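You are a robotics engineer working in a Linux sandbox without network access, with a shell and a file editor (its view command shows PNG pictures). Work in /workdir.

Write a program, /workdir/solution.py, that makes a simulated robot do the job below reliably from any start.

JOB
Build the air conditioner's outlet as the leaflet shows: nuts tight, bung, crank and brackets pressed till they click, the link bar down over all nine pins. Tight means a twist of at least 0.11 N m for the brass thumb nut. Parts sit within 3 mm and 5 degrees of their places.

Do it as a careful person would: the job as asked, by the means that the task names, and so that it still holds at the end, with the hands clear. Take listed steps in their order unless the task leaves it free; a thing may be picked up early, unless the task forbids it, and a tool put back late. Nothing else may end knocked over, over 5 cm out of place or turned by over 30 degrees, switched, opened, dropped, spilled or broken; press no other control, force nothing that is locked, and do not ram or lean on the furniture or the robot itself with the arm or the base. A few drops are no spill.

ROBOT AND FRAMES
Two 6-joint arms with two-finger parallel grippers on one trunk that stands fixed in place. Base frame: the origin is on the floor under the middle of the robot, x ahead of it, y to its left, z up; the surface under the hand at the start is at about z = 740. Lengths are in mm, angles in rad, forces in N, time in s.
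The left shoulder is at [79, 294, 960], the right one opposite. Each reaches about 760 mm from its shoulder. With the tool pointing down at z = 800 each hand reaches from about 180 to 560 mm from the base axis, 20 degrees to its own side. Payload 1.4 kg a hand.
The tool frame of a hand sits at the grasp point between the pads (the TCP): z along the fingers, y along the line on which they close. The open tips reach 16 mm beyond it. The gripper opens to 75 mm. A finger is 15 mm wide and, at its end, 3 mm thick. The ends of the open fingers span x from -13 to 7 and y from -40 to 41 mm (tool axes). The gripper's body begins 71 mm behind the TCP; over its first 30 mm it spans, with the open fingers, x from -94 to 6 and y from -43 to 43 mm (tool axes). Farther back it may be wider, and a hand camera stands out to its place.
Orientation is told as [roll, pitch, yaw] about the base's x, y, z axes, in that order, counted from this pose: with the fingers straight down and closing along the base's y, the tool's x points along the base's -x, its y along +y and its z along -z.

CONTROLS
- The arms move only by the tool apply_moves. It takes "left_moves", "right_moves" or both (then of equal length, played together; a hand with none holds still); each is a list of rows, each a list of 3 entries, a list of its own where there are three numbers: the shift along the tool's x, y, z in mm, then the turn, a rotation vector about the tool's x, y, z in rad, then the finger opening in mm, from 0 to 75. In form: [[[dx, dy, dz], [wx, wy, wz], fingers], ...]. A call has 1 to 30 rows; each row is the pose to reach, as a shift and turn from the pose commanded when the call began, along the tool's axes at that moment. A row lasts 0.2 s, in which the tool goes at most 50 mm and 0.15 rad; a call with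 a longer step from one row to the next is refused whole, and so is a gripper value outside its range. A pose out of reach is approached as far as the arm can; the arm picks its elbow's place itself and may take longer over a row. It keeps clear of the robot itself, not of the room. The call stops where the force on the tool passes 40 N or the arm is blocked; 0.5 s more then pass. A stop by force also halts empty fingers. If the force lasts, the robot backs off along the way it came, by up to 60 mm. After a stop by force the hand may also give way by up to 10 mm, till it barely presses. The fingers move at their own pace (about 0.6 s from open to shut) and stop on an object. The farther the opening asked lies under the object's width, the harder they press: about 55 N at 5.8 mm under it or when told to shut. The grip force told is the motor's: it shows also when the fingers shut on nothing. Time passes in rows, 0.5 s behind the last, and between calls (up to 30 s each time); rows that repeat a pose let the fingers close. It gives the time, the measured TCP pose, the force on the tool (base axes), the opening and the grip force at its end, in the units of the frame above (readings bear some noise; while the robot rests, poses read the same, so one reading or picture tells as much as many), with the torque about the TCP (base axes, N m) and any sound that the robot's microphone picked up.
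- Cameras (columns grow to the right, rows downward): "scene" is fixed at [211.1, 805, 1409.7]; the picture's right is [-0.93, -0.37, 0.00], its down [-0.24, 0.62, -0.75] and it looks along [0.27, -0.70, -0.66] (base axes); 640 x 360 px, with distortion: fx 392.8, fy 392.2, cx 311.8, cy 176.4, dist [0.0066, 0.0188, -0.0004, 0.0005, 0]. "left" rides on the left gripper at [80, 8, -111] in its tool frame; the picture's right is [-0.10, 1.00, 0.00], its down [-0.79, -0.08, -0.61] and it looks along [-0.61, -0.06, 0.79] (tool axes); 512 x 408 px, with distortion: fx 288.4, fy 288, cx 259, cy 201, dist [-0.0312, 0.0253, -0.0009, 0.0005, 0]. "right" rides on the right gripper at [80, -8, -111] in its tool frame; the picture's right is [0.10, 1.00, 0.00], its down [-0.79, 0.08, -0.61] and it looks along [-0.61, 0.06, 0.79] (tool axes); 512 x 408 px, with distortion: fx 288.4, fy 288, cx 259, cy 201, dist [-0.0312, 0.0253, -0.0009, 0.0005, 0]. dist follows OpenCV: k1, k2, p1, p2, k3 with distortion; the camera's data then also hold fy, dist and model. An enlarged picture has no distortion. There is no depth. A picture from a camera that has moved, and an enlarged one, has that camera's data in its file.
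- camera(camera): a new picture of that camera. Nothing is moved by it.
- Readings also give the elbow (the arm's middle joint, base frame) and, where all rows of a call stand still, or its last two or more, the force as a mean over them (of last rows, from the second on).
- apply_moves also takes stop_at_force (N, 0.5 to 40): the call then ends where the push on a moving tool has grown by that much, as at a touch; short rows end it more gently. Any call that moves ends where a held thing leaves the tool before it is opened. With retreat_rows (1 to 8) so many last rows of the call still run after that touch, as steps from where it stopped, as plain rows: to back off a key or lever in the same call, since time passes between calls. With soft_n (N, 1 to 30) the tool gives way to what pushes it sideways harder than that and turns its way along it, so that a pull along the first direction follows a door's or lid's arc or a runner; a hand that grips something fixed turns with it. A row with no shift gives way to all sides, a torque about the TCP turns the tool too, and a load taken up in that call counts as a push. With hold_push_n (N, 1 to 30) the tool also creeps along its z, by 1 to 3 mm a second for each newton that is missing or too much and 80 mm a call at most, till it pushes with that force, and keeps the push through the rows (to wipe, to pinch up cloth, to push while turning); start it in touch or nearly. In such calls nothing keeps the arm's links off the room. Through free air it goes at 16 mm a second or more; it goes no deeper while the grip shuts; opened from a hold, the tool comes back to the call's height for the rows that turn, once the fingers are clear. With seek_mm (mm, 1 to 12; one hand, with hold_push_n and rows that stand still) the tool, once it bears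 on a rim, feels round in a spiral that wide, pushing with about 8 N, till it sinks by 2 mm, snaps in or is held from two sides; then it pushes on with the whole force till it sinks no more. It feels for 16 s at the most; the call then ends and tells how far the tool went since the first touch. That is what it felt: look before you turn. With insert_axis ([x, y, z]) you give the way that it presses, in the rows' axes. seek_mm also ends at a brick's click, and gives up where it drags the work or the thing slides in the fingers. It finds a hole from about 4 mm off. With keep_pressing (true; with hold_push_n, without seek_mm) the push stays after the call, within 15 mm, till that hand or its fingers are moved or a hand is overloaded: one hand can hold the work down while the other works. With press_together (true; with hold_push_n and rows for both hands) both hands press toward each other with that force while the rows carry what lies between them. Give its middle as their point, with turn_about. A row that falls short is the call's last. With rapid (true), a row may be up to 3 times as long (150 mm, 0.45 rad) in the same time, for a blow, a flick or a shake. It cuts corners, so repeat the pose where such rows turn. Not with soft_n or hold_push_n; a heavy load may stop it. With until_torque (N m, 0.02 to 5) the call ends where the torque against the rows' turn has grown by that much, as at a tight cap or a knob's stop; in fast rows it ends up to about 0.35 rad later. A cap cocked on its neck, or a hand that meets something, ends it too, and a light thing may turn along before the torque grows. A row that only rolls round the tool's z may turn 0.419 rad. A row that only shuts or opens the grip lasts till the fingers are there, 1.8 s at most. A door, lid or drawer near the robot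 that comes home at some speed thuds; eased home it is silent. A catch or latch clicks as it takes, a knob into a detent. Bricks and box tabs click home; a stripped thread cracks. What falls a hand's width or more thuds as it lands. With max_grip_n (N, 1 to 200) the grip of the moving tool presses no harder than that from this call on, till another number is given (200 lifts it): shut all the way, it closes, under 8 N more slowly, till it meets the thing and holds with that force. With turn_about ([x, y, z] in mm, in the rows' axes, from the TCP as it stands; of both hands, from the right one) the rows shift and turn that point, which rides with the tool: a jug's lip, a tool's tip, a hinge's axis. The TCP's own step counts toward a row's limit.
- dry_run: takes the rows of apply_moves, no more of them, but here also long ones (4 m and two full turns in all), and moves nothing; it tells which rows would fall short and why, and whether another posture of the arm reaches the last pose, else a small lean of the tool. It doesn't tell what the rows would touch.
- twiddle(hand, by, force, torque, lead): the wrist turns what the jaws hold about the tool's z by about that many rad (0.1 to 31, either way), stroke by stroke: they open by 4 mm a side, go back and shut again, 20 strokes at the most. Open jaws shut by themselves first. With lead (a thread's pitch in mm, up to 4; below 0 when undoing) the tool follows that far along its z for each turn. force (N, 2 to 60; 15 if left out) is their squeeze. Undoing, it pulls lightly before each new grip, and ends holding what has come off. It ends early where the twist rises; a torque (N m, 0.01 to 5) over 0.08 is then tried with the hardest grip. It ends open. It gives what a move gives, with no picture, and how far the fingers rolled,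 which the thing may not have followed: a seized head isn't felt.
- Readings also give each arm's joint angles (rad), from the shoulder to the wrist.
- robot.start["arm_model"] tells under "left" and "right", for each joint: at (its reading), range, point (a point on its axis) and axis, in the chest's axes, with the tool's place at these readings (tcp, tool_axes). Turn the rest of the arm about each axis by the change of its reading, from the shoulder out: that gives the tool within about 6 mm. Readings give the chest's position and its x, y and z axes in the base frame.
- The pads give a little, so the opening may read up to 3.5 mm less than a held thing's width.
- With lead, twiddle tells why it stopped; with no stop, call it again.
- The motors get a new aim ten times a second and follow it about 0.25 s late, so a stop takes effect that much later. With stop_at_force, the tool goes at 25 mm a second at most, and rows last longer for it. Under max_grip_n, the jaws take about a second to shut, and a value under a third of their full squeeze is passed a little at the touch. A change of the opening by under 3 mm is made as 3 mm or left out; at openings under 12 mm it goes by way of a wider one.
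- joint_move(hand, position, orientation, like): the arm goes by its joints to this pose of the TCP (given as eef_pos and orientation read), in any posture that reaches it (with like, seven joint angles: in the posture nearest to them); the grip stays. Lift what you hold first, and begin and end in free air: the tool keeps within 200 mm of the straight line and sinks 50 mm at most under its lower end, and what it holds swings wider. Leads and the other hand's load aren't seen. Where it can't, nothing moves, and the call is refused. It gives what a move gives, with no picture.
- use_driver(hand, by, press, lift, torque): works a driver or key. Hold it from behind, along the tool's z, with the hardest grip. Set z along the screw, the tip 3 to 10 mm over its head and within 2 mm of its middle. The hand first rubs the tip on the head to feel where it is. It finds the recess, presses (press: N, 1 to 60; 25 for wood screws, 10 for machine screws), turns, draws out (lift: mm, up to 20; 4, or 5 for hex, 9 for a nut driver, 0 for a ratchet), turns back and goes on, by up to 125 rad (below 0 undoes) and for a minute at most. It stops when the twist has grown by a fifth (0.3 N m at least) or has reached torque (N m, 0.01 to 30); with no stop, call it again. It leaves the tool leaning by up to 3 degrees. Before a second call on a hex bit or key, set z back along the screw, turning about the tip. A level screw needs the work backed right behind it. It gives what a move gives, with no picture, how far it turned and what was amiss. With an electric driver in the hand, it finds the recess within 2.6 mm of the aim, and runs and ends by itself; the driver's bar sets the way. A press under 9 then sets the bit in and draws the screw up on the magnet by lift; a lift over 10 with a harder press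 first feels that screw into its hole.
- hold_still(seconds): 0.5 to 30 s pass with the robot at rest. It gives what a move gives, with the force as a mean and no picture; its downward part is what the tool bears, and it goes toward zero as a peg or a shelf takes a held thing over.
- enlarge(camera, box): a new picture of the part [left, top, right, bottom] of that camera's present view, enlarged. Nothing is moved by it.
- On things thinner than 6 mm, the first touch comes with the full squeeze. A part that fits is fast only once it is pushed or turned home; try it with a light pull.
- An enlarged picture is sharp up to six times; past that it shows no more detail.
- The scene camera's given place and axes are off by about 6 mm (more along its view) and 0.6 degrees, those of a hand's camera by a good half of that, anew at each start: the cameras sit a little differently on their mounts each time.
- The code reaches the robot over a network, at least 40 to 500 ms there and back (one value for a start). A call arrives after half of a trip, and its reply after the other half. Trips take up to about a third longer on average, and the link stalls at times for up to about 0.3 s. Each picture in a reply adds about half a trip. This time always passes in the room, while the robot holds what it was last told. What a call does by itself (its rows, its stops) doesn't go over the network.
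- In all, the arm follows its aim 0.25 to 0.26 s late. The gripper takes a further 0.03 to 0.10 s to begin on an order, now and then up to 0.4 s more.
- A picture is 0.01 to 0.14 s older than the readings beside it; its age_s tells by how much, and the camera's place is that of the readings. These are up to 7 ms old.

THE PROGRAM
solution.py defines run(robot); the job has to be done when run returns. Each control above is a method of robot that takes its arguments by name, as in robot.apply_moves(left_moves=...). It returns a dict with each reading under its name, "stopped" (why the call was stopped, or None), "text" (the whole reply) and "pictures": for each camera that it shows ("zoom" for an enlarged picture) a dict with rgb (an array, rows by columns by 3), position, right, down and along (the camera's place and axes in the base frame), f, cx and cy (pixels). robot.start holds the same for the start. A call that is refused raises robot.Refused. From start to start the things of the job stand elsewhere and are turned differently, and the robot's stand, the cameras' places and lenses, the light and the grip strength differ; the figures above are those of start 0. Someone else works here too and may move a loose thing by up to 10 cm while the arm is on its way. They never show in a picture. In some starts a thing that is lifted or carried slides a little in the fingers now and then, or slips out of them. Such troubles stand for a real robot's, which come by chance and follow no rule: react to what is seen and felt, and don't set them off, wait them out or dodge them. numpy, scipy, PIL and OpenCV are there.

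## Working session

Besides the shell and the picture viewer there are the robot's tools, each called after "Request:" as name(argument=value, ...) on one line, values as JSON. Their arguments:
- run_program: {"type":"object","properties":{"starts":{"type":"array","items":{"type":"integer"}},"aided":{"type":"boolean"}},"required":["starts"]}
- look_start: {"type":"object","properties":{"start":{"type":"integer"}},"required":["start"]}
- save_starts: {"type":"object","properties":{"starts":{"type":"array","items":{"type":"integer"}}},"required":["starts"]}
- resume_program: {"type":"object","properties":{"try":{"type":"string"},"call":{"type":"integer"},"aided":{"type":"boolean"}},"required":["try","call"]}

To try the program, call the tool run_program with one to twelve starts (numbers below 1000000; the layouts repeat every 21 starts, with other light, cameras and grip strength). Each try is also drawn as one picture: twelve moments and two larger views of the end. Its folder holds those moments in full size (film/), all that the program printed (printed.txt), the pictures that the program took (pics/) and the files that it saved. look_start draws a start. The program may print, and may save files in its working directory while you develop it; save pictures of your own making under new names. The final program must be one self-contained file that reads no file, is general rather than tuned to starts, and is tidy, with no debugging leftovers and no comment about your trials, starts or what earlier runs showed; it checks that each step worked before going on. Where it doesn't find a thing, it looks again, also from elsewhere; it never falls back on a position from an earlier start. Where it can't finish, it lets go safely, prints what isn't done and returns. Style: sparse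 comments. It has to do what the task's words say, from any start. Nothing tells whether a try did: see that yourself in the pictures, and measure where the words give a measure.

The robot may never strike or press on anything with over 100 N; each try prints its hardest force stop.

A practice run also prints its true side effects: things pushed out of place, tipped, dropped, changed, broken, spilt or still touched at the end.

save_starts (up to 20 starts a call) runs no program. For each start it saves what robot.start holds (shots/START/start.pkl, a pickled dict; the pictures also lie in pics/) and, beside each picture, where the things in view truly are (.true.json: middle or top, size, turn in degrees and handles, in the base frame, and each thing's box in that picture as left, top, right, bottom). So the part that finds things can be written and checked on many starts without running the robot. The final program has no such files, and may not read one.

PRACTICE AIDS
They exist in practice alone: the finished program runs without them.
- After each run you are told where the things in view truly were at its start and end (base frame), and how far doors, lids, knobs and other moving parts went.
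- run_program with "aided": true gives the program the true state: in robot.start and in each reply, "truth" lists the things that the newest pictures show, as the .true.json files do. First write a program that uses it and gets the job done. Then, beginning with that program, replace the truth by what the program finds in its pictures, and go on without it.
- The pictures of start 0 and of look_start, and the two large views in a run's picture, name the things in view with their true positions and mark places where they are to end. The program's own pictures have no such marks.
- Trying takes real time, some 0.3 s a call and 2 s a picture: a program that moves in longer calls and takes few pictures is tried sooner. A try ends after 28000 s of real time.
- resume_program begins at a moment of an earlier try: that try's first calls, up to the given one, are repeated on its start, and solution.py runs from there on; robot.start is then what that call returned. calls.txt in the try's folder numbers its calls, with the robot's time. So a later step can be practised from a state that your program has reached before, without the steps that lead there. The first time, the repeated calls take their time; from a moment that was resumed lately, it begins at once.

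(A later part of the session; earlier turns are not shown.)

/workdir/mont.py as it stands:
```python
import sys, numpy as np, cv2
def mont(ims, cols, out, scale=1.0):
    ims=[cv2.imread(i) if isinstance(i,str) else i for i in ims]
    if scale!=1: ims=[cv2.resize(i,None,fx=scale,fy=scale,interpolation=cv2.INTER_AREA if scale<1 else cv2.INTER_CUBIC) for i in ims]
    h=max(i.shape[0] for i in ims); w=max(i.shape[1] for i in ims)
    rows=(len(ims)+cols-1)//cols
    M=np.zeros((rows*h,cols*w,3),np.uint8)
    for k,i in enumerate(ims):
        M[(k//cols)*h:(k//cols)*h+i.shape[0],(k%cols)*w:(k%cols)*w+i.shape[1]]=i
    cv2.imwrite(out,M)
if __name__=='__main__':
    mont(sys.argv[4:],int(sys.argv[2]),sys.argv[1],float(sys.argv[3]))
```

```bash
cd /workdir && sed -n '16,49p;350,428p' runs/026_start62/out.txt | grep -v trim | cut -c1-170; D=runs/026_start62; python mont.py v/a.jpg 4 0.7 $(sed -n '350,392p' $D/out.txt | grep -o ' v[0-9]* ' | uniq | tr -d ' v' | awk -v D=$D '{printf "%s/v%03d.jpg ",D,$1}' | cut -d' ' -f1-12)
```

```text
  56 c31 fingers right True [ 3.3 -3.2 -1.9  0.2  0.2  0.1]
  91 c51   thing base [527.8  95.1 739.8] y-91 t0 w0.95
  91 c51   thing louvre [399.9 105.5 760.5] y87 t1 w0.93
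  91 c51   thing link bar [326.9 109.5 759.2] y-93 t1 w0.89
  91 c51   thing vane block [453.7 385.7 740.1] y-1 t0 w0.87
  91 c51   thing parts block [380.7 109.8 740. ] y-93 t0 w0.77
  91 c51   thing rack [373.4 107.1 740.1] y-93 t0 w0.93
  91 c51   thing leaflet [694.5  81.3 743.7] y-87 t1 w0.94
  91 c51   thing vane [320.1 511.2 740. ] y-89 t0 w1.50
  91 c51   thing vane [623.2 288.3 739.9] y-5 t1 w1.47
  91 c51   thing vane [684.2 424.6 740. ] y-12 t0 w1.44
  91 c51   thing vane [631.4 492.4 740. ] y-89 t1 w1.42
  91 c51   thing vane [487.6 324.8 740.2] y91 t0 w1.39
  91 c51   thing vane [421.6 482.6 740.1] y75 t0 w1.35
  91 c51   thing vane [306.2 320.  739.9] y-97 t0 w1.32
  91 c51   thing vane [413.7 364.4 745.1] y-91 t0 w1.32
  91 c51   thing motor [ 473.5 -313.5  740.1] y85 t0 w1.43
  91 c51   thing bracket [ 612.7 -183.7  745.9] y158 t90 w1.35
  91 c51   thing bracket [640.   -5.6 745.7] y-112 t90 w1.29
  91 c51   thing nut [ 321.9 -117.5  739.9] y0 t0 w1.45
  91 c51   thing nut [ 371.5 -248.2  740. ] y0 t0 w1.45
  91 c51   thing crank [247.8 -16.7 746.4] y-146 t90 w1.37
  91 c51   thing bung [ 603.8 -225.7  748.5] y-25 t90 w1.35
 817 c383 FIT nut [184.   13.   23.3] cpu133
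 822 c386     v122 see parts block 0.85/29 s2 [-1.1 -0.1 -0.4 -0.1  0.   0.4] 
 822 c387     v123 see nut 0.73/85 s1 [-0.1  0.1 -0.6 -0.7 -0.3 -0. ] 
 822 c387   examine nut True [ 320.3 -117.1  739.9] y0 t0 w1.28
 822 c387  carry nut right w19.8 cost2.8 from [ 319.8 -116.2  762.2] y-60 t0 to [527.4 -91.4 785.6] y-48 t0 base
 828 c390     v124 see nut 0.80/68 s1 [-0.   0.5  0.4 -0.1 -0.2  0. ] 
 831 c392     v125 see nut 0.81/68 s0 [-0.1 -0.   0.2 -0.3 -0.1 -0. ] 
 834 c394     v126 see nut 0.23/97 s13 [ 1.1 -1.1  0.7  0.9  0.8 -0. ] BAD
 844 c399    release w 0.0
 848 c401 PRINT again: the fingers did not close on the nut
 855 c404     v127 see base 0.88/52 s2 [ 1.3 -1.5  0.5  0.  -0.1 -0.2] 
 855 c404     v127 see parts block 0.38/8 s0 [ 0.1  0.1 -0.  -0.   0.   0. ] BAD
 855 c405     v128 see nut 0.95/91 s0 [-0.   0.   0.4 -0.   0.2  0. ] 
 855 c405   examine nut True [ 321.  -115.5  740. ] y0 t0 w1.47
 855 c405  carry nut right w19.8 cost3.4 from [ 319.7 -114.7  758.2] y-30 t10 to [528.5 -94.1 781.4] y102 t10 base
 865 c408     v129 see nut 0.75/73 s2 [-0.5 -1.7 -0.5 -0.5 -0.3 -0.1] 
 868 c410     v130 see nut 0.90/72 s1 [-0.   0.2  0.3 -0.3 -0.4 -0. ] 
 871 c412     v131 see nut 0.16/100 s7 [-0.1 -1.2  0.4  0.4  0.1 -0. ] BAD
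 872 c413     ! r F [-4.1  3.3 16.9] M [-0.18, 0.35, -0.13] z772.3 w 33.8 stopped in row 3 (right hand): the force on the tool passed its limit at 44 N (the readings are 
 872 c413 PRINT again: the arm was stopped
 878 c416     v132 see base 0.99/65 s4 [-0.5 -2.  -1.6 -0.2  0.1  0.1] 
 878 c417     v133 see nut 0.71/87 s1 [-0.   0.2 -0.4 -0.6  0.1 -0. ] 
 878 c417   examine nut True [ 320.3 -115.   740. ] y-0 t0 w1.23
 887 c421     v135 see nut 0.89/85 s4 [ 1.6 -1.8 -0.   0.   0.1 -0. ] 
 887 c421  carry nut right w19.8 cost3.6 from [ 320.3 -114.7  762.5] y-60 t0 to [528.  -92.5 785.5] y-48 t0 base
 896 c424     v136 see nut 0.80/68 s1 [-0.4 -1.  -0.2 -0.  -0.1 -0.1] 
 899 c426     v137 see nut 0.80/68 s1 [-0.2 -0.3  0.3 -0.  -0.3 -0. ] 
 902 c428     v138 see nut 0.16/96 s11 [-0.1 -1.3  0.1  0.9  0.5 -0.1] BAD
 911 c433     ! r F [-0.6  1.2  3.4] M [-0.03, 0.03, 0.0] z772.4 w 0.0 stopped in row 1 (right hand): the force on the tool passed its limit at 40 N (the readings are fro
 911 c433    release w 0.0
 915 c435 PRINT again: the fingers did not close on the nut
 922 c438     v139 see base 0.87/54 s1 [ 0.7 -0.   0.8  0.1 -0.1 -0.1] 
 922 c438     v139 see parts block 0.49/18 s6 [-1.9 -3.6  1.2 -0.  -0.   0. ] BAD
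 922 c439     v140 see nut 0.93/92 s0 [-0.   0.   0.7  0.1  0.3 -0.1] 
 922 c439   examine nut True [ 320.9 -115.2  740. ] y-0 t0 w1.45
 922 c439  carry nut right w19.8 cost3.8 from [ 318.4 -113.7  757.8] y150 t20 to [528.5 -96.1 781. ] y-92 t20 base
 927 c442     v141 see nut 0.93/76 s0 [-0.2  0.3  0.4  0.  -0.  -0.1] 
 930 c444     v142 see nut 0.90/80 s1 [ 0.1  0.   0.4  0.  -0.1 -0.1] 
 933 c446     v143 see nut 0.13/116 s1 [ 0.1 -0.1  0.2  0.  -0.2 -0. ] BAD
 935 c447     ! r F [-1.2  1.5 18.2] M [-0.22, 0.26, -0.07] z771.7 w 34.0 stopped in row 4 (right hand): the force on the tool passed its limit at 43 N (the readings are 
 935 c447 PRINT again: the arm was stopped
 942 c450     v144 see base 1.00/65 s2 [-0.7 -1.  -1.3 -0.2  0.1  0.1] 
 942 c451     v145 see nut 0.65/87 s1 [-0.1  0.4 -0.3 -0.6  0.1 -0.1] 
 942 c451   examine nut True [ 320.3 -114.8  740. ] y-0 t0 w1.14
 951 c455     v147 see nut 0.87/86 s2 [ 1.3 -1.2 -0.2 -0.   0.1 -0.1] 
 951 c455  carry nut right w19.8 cost4.2 from [ 316.1 -112.5  761.4] y-30 t20 to [525.2 -89.4 784.3] y-47 t20 base
 961 c458     v148 see nut 0.58/75 s0 [ 0.  -0.6  0.3 -0.2 -0.  -0.1] 
 964 c460     v149 see nut 0.54/75 s1 [ 0.2 -0.5  0.5 -0.3  0.1 -0.1] 
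 967 c462     v150 see nut 0.73/98 s13 [ 0.2 -1.4 -1.4  0.1  0.3 -0.3] 
 976 c467    release w 0.0
 980 c469 PRINT again: the fingers did not close on the nut
 989 c473     v152 see nut 0.91/96 s0 [-0.   0.   0.6  0.2  0.1 -0.1] 
 989 c473   examine nut True [ 321.1 -114.9  740. ] y-0 t0 w1.42
 989 c473  carry nut right w19.8 cost4.2 from [ 320.3 -113.7  758.2] y-60 t10 to [529.2 -94.6 781.3] y103 t10 base
 998 c476     v153 see nut 0.94/70 s1 [-0.9 -0.8 -0.   0.  -0.1 -0. ] 
1001 c478     v154 see nut 0.96/70 s1 [-0.1 -0.1  0.6 -0.1 -0.3 -0. ] 
1004 c480     v155 see nut 0.96/98 s1 [ 0.2 -0.3  0.6 -0.2 -0.4 -0.1] 
1011 c485     v156 held nut 0.75/67 s2 [ 1.2  0.  -0.3 -0.2  0.6  0.4] 
1011 c485  picked inhand [ 0.1  0.   0.5 -0.2  0.9  0.3]
```

View /workdir/v/a.jpg

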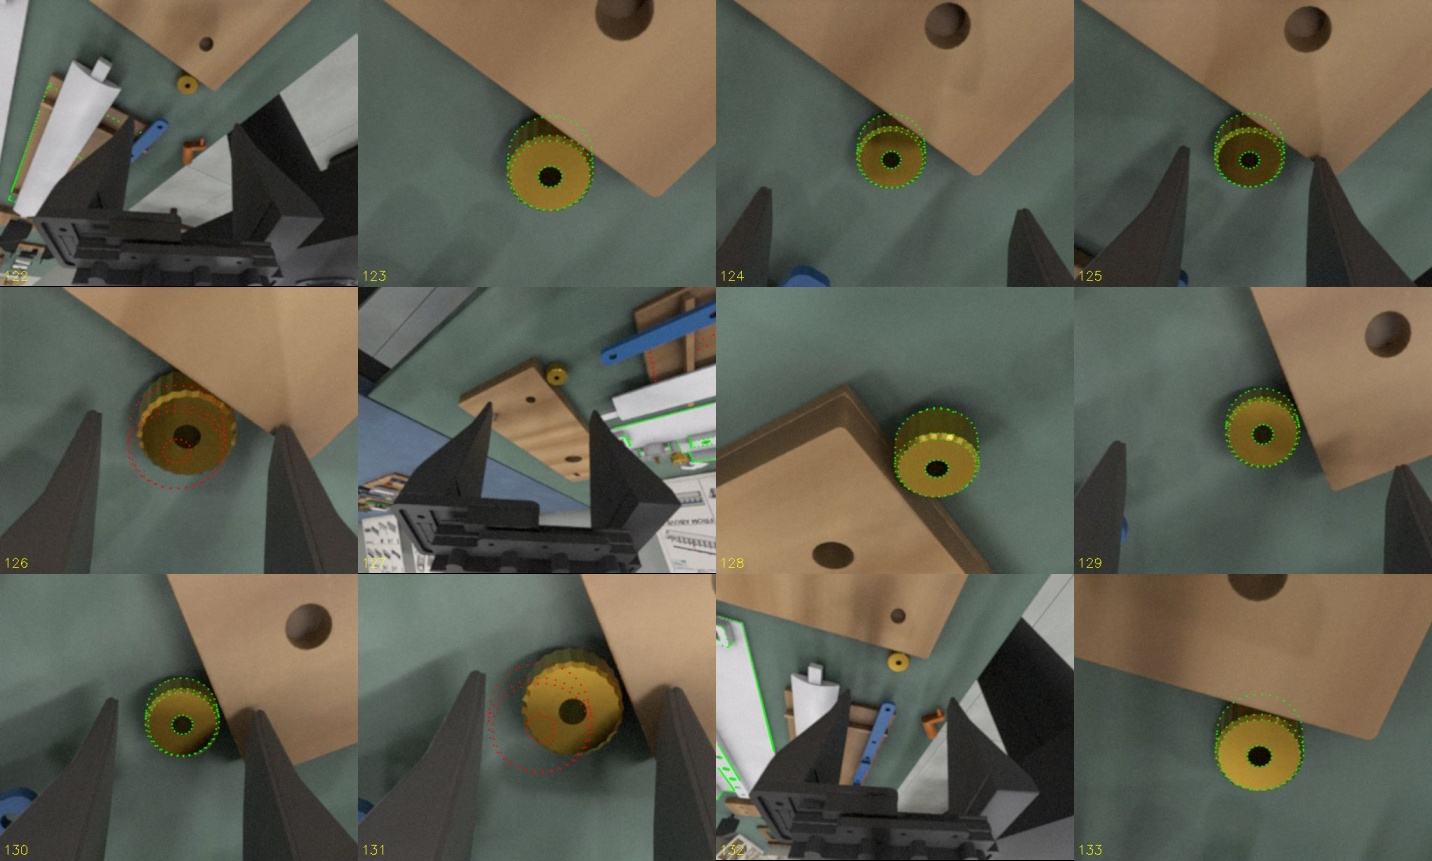

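```bash
cd /workdir && sed -n '643,672p;953,985p' runs/026_start62/out.txt | grep -v trim | cut -c1-170; D=runs/026_start62; python mont.py v/a.jpg 4 0.7 $(sed -n '643,663p;953,982p' $D/out.txt | grep -o ' v[0-9]* ' | uniq | tr -d ' v' | awk -v D=$D '{printf "%s/v%03d.jpg ",D,$1}' | cut -d' ' -f1-16)
```

```text
1501 c712 FIT vane [-65.  13.   5.] cpu197
1519 c717     v224 see base 0.98/130 s13 [ 2.5  3.3 -0.8  0.1 -0.1  0.4] 
1519 c718     v225 see vane 0.58/104 s0 [-0. -0.  0. -0. -0.  0.] 
1519 c718   examine vane True [629.6 292.5 750.8] y-106 t86 w1.00
1528 c722     v227 see vane 0.54/116 s1 [ 0.8 -0.7 -0.5 -0.  -0.  -0.1] BAD
1528 c722     v227 see vane 0.61/115 s0 [-0.8  0.1 -0.7 -0.2 -1.4 -0.5] 
1528 c722   examine vane True [629.8 291.9 749.7] y-92 t87 w1.00
1538 c725     v228 see base 0.92/194 s5 [ 1.4  1.7 -1.7  0.2 -0.1  0.1] 
1538 c726     v229 see vane 0.54/138 s2 [-0.1  1.   0.9 -0.   1.1  0.4] BAD
1538 c726     v229 see vane 0.54/138 s1 [-0.1  1.1  1.  -0.   1.2  0.4] BAD
1538 c726   examine vane False [629.7 291.8 749.8] y-92 t87 w0.00
1549 c729     v230 see vane block 1.00/54 s1 [ 0.2 -0.6 -1.2 -0.2 -0.  -0. ] 
1549 c730     v231 see vane 0.67/81 s0 [ 0.9 -1.4  0.2 -0.2  1.3  0.4] BAD
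1549 c730   examine vane False [629.7 291.8 749.8] y-92 t87 w0.00
1549 c730   forget vane [629.7 291.8 749.8] y-92 t87
1549 c730 PRINT again: the vane is not where it seemed to be
1549 c730  search vane
1556 c732     v232 see base 0.95/114 s2 [ 0.4 -0.7 -0.1 -0.  -0.1 -0.1] 
1564 c735     v233 see base 0.96/71 s0 [-0.1 -0.2  0.3 -0.  -0.1 -0. ] 
1564 c735     v233 see vane block 0.28/122 s3 [ 0.4  0.   0.8  0.1 -0.1 -0. ] BAD
1564 c735     v233 see parts block 0.88/13 s3 [-0.8 -0.1 -0.5 -0.1  0.   0.2] 
1564 c736     v234 see vane 0.85/120 s1 [-0.  -0.   1.2  0.2  0.5  0. ] 
1564 c736   examine vane True [412.4 367.1 745.1] y-90 t0 w1.28
1959 c959 FIT vane [15. 13.  5.] cpu301
1968 c962     v328 see base 0.92/95 s9 [ 1.7  2.7 -1.5  0.2 -0.1 -0. ] 
1968 c963     v329 see vane 0.50/140 s0 [ 0.3 -0.3 -0.2  0.   0.  -0. ] BAD
1968 c963   examine vane False [628.8 291.8 750.6] y-104 t86 w1.00
1978 c966     v330 see base 0.89/63 s4 [ 1.5  1.9 -0.5  0.1 -0.1  0.3] 
1978 c967     v331 see vane 0.60/152 s0 [ 0.5 -0.  -0.5 -0.  -0.   0. ] 
1978 c967   examine vane True [629.3 292.3 750.5] y-105 t86 w1.00
1988 c970     v332 see base 0.83/71 s10 [ 0.9  2.9 -2.   0.2  0.2  0.3] 
1988 c971     v333 see vane 0.63/132 s1 [ 0.1 -0.4 -0.6 -0.3 -0.  -0.2] 
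1988 c971  shortfall 0
1988 c971  pull vane 6 ('left', '[654.5 310.5 766.3] y-75 t25', array([-25. ,  43.3,   0. ]))
1992 c972     ! l F [0.4 0.  1.1] M [-0.01, 0.0, -0.01] z832.4 w 0.0
1997 c973     ! l F [-10.1  -1.1   0.5] M [-0.02, -0.04, 0.03] z813.0 w 0.0
1999 c974     ! l F [-0.4  0.4  1.1] M [-0.05, 0.04, -0.02] z792.6 w 0.0
1999 c975     v334 see vane 0.61/108 s1 [ 1.   0.6  0.4  0.  -0.4  0.1] 
2002 c976     ! l F [ 0.5 -0.2  1.1] M [-0.01, 0.02, -0.01] z770.0 w 0.0
2004 c977     ! l F [-2.6  1.4  4.3] M [0.0, 0.03, -0.03] z763.4 w 0.0
2010 c978     ! l F [-4.6 -2.   2. ] M [-0.08, -0.09, -0.01] z763.1 w 0.0
2012 c979     ! l F [ 3.9  0.9 -1.4] M [-0.01, 0.02, -0.01] z792.0 w 0.0
2018 c982     v335 see base 0.97/87 s1 [ 0.5  1.  -0.4  0.1 -0.   0.1] 
2018 c983     v336 see vane 0.67/119 s0 [ 0.4 -0.1  0.4 -0.1 -0.2  0. ] 
2018 c983   examine vane True [617.8 318.6 750.9] y166 t81 w1.25
2018 c983  shortfall 0
2018 c983  pull vane 0 None
2018 c983 PRINT again: no grip reaches the vane and its place
2027 c985     v337 see base 0.95/94 s1 [ 0.3  0.9 -0.4  0.  -0.   0. ] 
```

View /workdir/v/a.jpg

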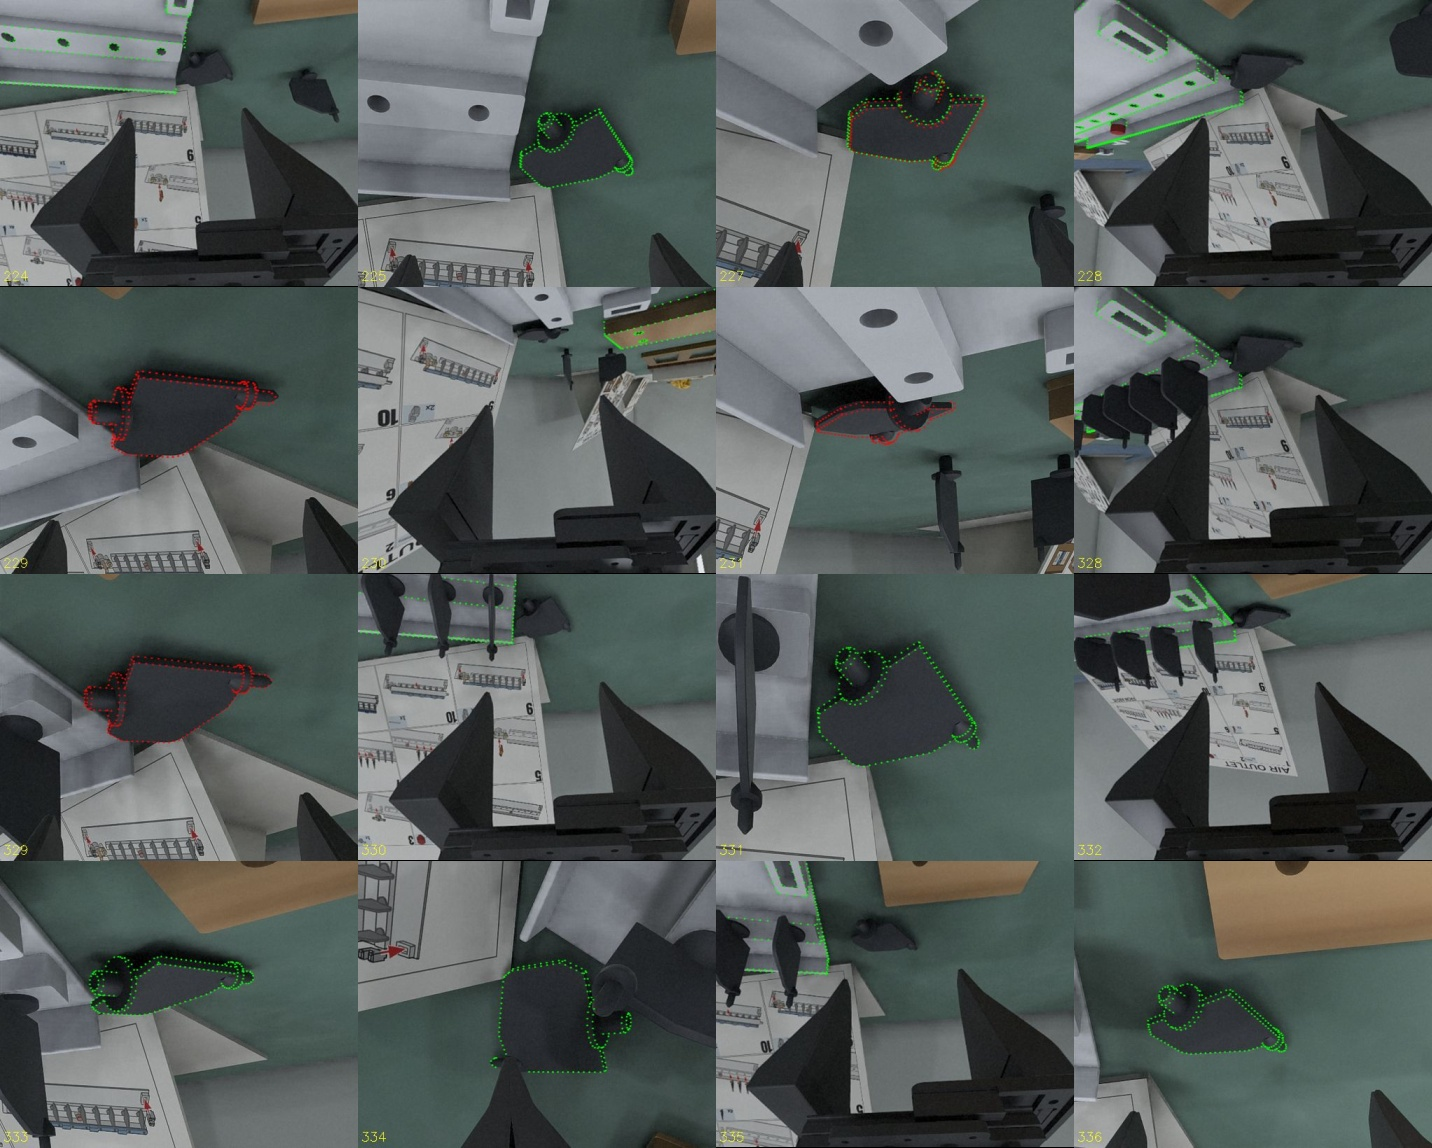

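```bash
cd /workdir && for s in 42 44 45 46 47 49 51 54 57 59 62; do echo "$s: $(grep 'thing base\|FITTED [bmnc]' runs/026_start$s/out.txt | sed 's/.*FITTED \(...\)[a-z]* base/\1/; s/.*thing base/start/; s/ 7[34][0-9]\.[0-9 ]\]/]/; s/ t0.*//' | tr -s ' ' | tr '\n' ' ')"; done; sed -n '222,349p' runs/026_start62/out.txt | grep "stroke\|measure\|turn" | cut -c1-180 | head -50
```

```text
42: start [516.9 46.1] y-87 bun [517. 45.2] y-87 mot [519.6 46. ] y-87 nut [516. 44.9] y-89 nut [513.5 47. ] y-90 cra [514.6 46.7] y-90 bra [514.4 49.4] y-90 bra [514.7 48.3] y-90 
44: start [692.7 8.1] y-88 start [561.1 5.6] y-92 bun [557.7 6.8] y-92 mot [563. 6.6] y-92 nut [497.2 -33. ] y-107 nut [504.6 -33.8] y-109 cra [504.6 -34. ] y-109 start [504.2 -33.9] y-109 start [504.2 -33.8] y-109 start [504.2 -33.8] y-109 start [504.3 -33.8] y-109 start [504.3 -33.7] y-109 start [504.3 -33.7] y-109 start [504.3 -33.7] y-109 start [504.4 -33.7] y-109 
45: start [574. -40.9] y-94 start [543.3 -41.4] y-95 bun [541.1 -41.5] y-96 mot [542.5 -43.2] y-96 nut [552.2 -45.3] y-99 nut [551.4 -44.8] y-99 cra [552.3 -45. ] y-99 bra [552.3 -44.9] y-100 bra [553.9 -46.5] y-100 start [ 835.7 -100.6 ] y-88 
46: start [549.4 -64.8] y91 start [506.8 -64.7] y90 bun [505.6 -64.6] y90 mot [507.8 -65.1] y91 nut [508.3 -66.9] y90 nut [510.8 -65.7] y89 cra [510.3 -65.9] y89 bra [511.1 -67.9] y89 bra [512.3 -64.2] y90 
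47: start [499.2 60.4] y-96 bun [500.5 58.8] y-95 mot [501.3 60.6] y-96 nut [498.3 60.3] y-97 nut [502.2 63.3] y-97 cra [502.5 62.1] y-97 bra [502.5 62.5] y-97 bra [501.5 61.8] y-97 
49: start [568.4 -46.1] y-87 start [535.4 -44.2] y-85 bun [526.6 -47.1] y-87 mot [531.1 -48. ] y-87 nut [530.4 -51.8] y-87 nut [530.5 -51.2] y-87 cra [532. -51.6] y-87 bra [532.5 -49.2] y-87 bra [532.4 -53.1] y-87 start [796.4 12. ] y-98 
51: start [507.6 115.7] y-90 bun [502.4 116.2] y-90 mot [503. 115.7] y-90 nut [503.4 111.6] y-90 nut [508.4 112.8] y-92 cra [508.6 112.9] y-92 bra [509.5 113.8] y-91 bra [507.5 112.9] y-92 
54: start [542.1 124.9] y-89 start [517. 124.2] y-89 bun [519.8 122.4] y-89 mot [514.8 124.4] y-89 nut [515.4 122.2] y-90 nut [512.9 120.8] y-91 cra [512.8 120.5] y-91 bra [513.5 122.1] y-90 bra [514.7 118.1] y-91 
57: start [579.1 93.3] y-90 start [546.2 94.6] y-89 bun [546.5 94.4] y-89 mot [548.6 94.5] y-89 nut [545.3 89.9] y-91 nut [542.4 88.7] y-92 cra [541.8 89.1] y-92 start [536.2 87.4] y-93 bra [535.1 89.8] y-93 bra [537.5 86.5] y-94 
59: start [573.8 96.8] y-90 start [554.5 96.4] y-89 bun [555.3 95.5] y-89 mot [554.9 96.2] y-89 nut [555.1 92.5] y-90 cra [556.9 91.4] y-90 bra [555.1 95.4] y-89 bra [554.5 92.6] y-90 
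62: start [527.8 95.1] y-91 bun [527.9 93.8] y-90 mot [526. 95.3] y-90 nut [523.2 92.2] y-93 nut [558.1 87.5] y-105 cra [557.7 88.8] y-105 
 411 c200  measure nut [131.7  13.1  28.9] [ 0.1 -0.5  0. ] ray [7.8 0.8 6.2] base [526.1  95.6] -90.2
 416 c203  measure nut [132.   13.1  29.1] [-0.  -0.5  0. ] ray [8.6 0.8 5.1] base [526.1  95.5] -90.2
 426 c206    turn {'until_torque': 0.09} True 19 F [-7.1 -6.3 -0.5] M [0.19, -0.06, 0.08] w 18.2 16.1 yaw-35
 434 c211  measure nut [132.   13.1  28.8] [ 0.1 -0.5  0. ] ray [8.6 0.9 5.1] base [525.   95.6] -90.3
 449 c216    turn {'until_torque': 0.09} True 19 F [-8.3 -6.5  0.3] M [0.14, -0.1, 0.06] w 18.0 15.8 yaw-35
 457 c221  measure nut [131.9  13.1  28.4] [ 0.1 -0.4  0. ] ray [8.5 0.8 5.2] base [524.7  95.8] -90.3
 471 c225    turn {'until_torque': 0.09} True 19 F [6.9 6.2 0.5] M [0.02, 0.11, 0.04] w 18.0 15.7 yaw-35
 479 c230  measure nut [132.1  13.1  28.2] [-0.  -0.5  0. ] ray [8.6 0.9 5. ] base [524.1  95.5] -90.7
 492 c233    turn {'until_torque': 0.09} True 19 F [8.  7.6 1.4] M [-0.02, 0.12, -0.04] w 18.0 15.8 yaw-34
 499 c238  measure nut [131.9  13.1  27.8] [ 0.  -0.5  0. ] ray [8.5 0.9 5.1] base [523.8  95.5] -90.6
 510 c241    turn {'until_torque': 0.09} True 19 F [-10.1  -6.8   0. ] M [0.08, -0.16, 0.09] w 18.2 15.5 yaw-34
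 518 c246  measure nut [132.   13.1  27.6] [ 0.  -0.5  0. ] ray [8.5 0.9 5.2] base [523.   95.6] -90.8
 535 c252    turn {'until_torque': 0.09} True 19 F [ 7.6  7.6 -0.1] M [-0.03, 0.12, -0.04] w 18.5 16.2 yaw-35
 542 c257  measure nut [132.2  13.1  27.3] [-0.  -0.6  0. ] ray [8.6 0.9 5.1] base [522.9  95.8] -91.0
 552 c259    turn {'until_torque': 0.09} True 19 F [8.3 6.  0.4] M [0.01, 0.11, -0.02] w 18.5 15.1 yaw-35
 560 c264  measure nut [132.1  13.1  27. ] [-0.  -0.5 -0. ] ray [8.6 0.8 5.1] base [523.4  95.7] -90.8
 578 c270    turn {'until_torque': 0.09} True 19 F [-4.3 -3.3  0.8] M [0.04, -0.03, -0.03] w 18.8 15.7 yaw-35
 586 c275  measure nut [132.2  13.1  26.7] [-0.  -0.5  0. ] ray [8.5 1.  5.1] base [523.1  95.9] -90.9
 600 c279    turn {'until_torque': 0.09} True 19 F [-8.8 -7.1 -0.2] M [0.12, -0.09, 0.06] w 19.0 16.0 yaw-34
 608 c284  measure nut [132.3  13.2  26.5] [ 0.  -0.6  0. ] ray [8.6 0.8 5.1] base [523.4  96.3] -90.8
 615 c286    turn {'until_torque': 0.09} True 19 F [-8.1 -6.9 -0.8] M [0.07, -0.14, 0.05] w 19.0 16.0 yaw-34
 622 c291  measure nut [132.2  13.1  26.1] [ 0.  -0.6  0. ] ray [8.5 0.9 5.2] base [523.1  96.1] -90.9
 632 c294    turn {'until_torque': 0.09} True 19 F [-6.  -5.8 -1.7] M [0.07, -0.01, 0.02] w 19.2 16.6 yaw-34
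 639 c299  measure nut [132.3  13.1  25.9] [-0.  -0.6  0. ] ray [8.6 0.9 5. ] base [522.7  96.3] -91.0
 649 c301    turn {'until_torque': 0.09} True 19 F [2.  3.1 1. ] M [0.13, 0.02, -0.04] w 18.5 15.9 yaw-34
 657 c306  measure nut [132.3  13.2  25.7] [ 0.  -0.6 -0. ] ray [8.5 0.9 5.1] base [522.2  96.5] -90.9
 669 c308    turn {'until_torque': 0.09} True 19 F [-7.5 -7.5 -1. ] M [0.16, -0.09, 0.06] w 18.0 16.1 yaw-35
 677 c313  measure nut [132.1  13.1  25.3] [ 0.  -0.6  0. ] ray [8.5 0.8 5.2] base [523.3  96.3] -90.8
 692 c318    turn {'until_torque': 0.09} True 19 F [ 8.2  5.1 -0.1] M [0.0, 0.14, -0.02] w 18.0 16.0 yaw-35
 699 c323  measure nut [132.1  13.1  24.9] [ 0.1 -0.6  0. ] ray [8.5 0.9 5.1] base [523.4  95.9] -91.0
 715 c329    turn {'until_torque': 0.09} True 19 F [-6.8 -6.   1.8] M [0.13, 0.09, 0.08] w 18.0 15.7 yaw-34
 723 c334  measure nut [132.1  13.1  24.7] [-0.  -0.6  0. ] ray [8.6 0.8 5. ] base [523.3  96. ] -90.8
 740 c339    turn {'until_torque': 0.09} True 19 F [-2.3 -2.6  0.9] M [0.13, 0.11, 0.06] w 18.0 15.6 yaw-35
 748 c344  measure nut [132.   13.1  24.3] [ 0.  -0.6  0. ] ray [8.5 0.9 5.2] base [523.6  95.8] -90.8
 758 c347     ! r F [-1.  -0.1  0. ] M [0.17, 0.03, 0.02] z783.3 w 18.2 stopped in row 10 (right hand): the torque grew by the amount asked; the commanded pose is now the measured 
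 758 c347    turn {'until_torque': 0.09} False 19 F [-1.  -0.1  0. ] M [0.17, 0.03, 0.02] w 18.2 15.5 yaw32
 763 c350    turn {'until_torque': 0.18} True 7 F [-5.2 -3.3  2. ] M [0.04, -0.06, 0.24] w 17.8 52.7 yaw26
 775 c358  measure nut [132.   13.1  24.2] [ 0.  -0.6  0. ] ray [8.5 0.9 5.2] base [523.2  95.3] -91.3
 784 c362     ! r F [-6.3 -1.9  0.4] M [0.0, -0.07, -0.11] z784.1 w 18.0 stopped in row 5 (right hand): the torque grew by the amount asked; the commanded pose is now the measured 
 784 c362    turn {'until_torque': 0.09} False 19 F [-6.3 -1.9  0.4] M [0.0, -0.07, -0.11] w 18.0 15.4 yaw73
 790 c365    turn {'until_torque': 0.18} True 9 F [3.5 0.7 1. ] M [-0.04, 0.05, 0.24] w 17.5 52.6 yaw63
 801 c373  measure nut [132.1  13.2  24.3] [ 0.1 -0.6  0. ] ray [8.5 1.1 5.1] base [522.9  94.3] -91.8
 809 c377     ! r F [-6.2 -2.3  0.8] M [0.09, -0.04, -0.03] z783.2 w 19.0 stopped in row 2 (right hand): the torque grew by the amount asked; the commanded pose is now the measured
 809 c377    turn {'until_torque': 0.09} False 19 F [-6.2 -2.3  0.8] M [0.09, -0.04, -0.03] w 19.0 16.3 yaw94
 814 c380     ! r F [-9.4 -3.1  0.3] M [0.11, 0.02, -0.05] z783.2 w 18.5 stopped in row 4 (right hand): the torque grew by the amount asked; the commanded pose is now the measured 
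 814 c380    turn {'until_torque': 0.18} False 12 F [-9.4 -3.1  0.3] M [0.11, 0.02, -0.05] w 18.5 49.5 yaw94
```

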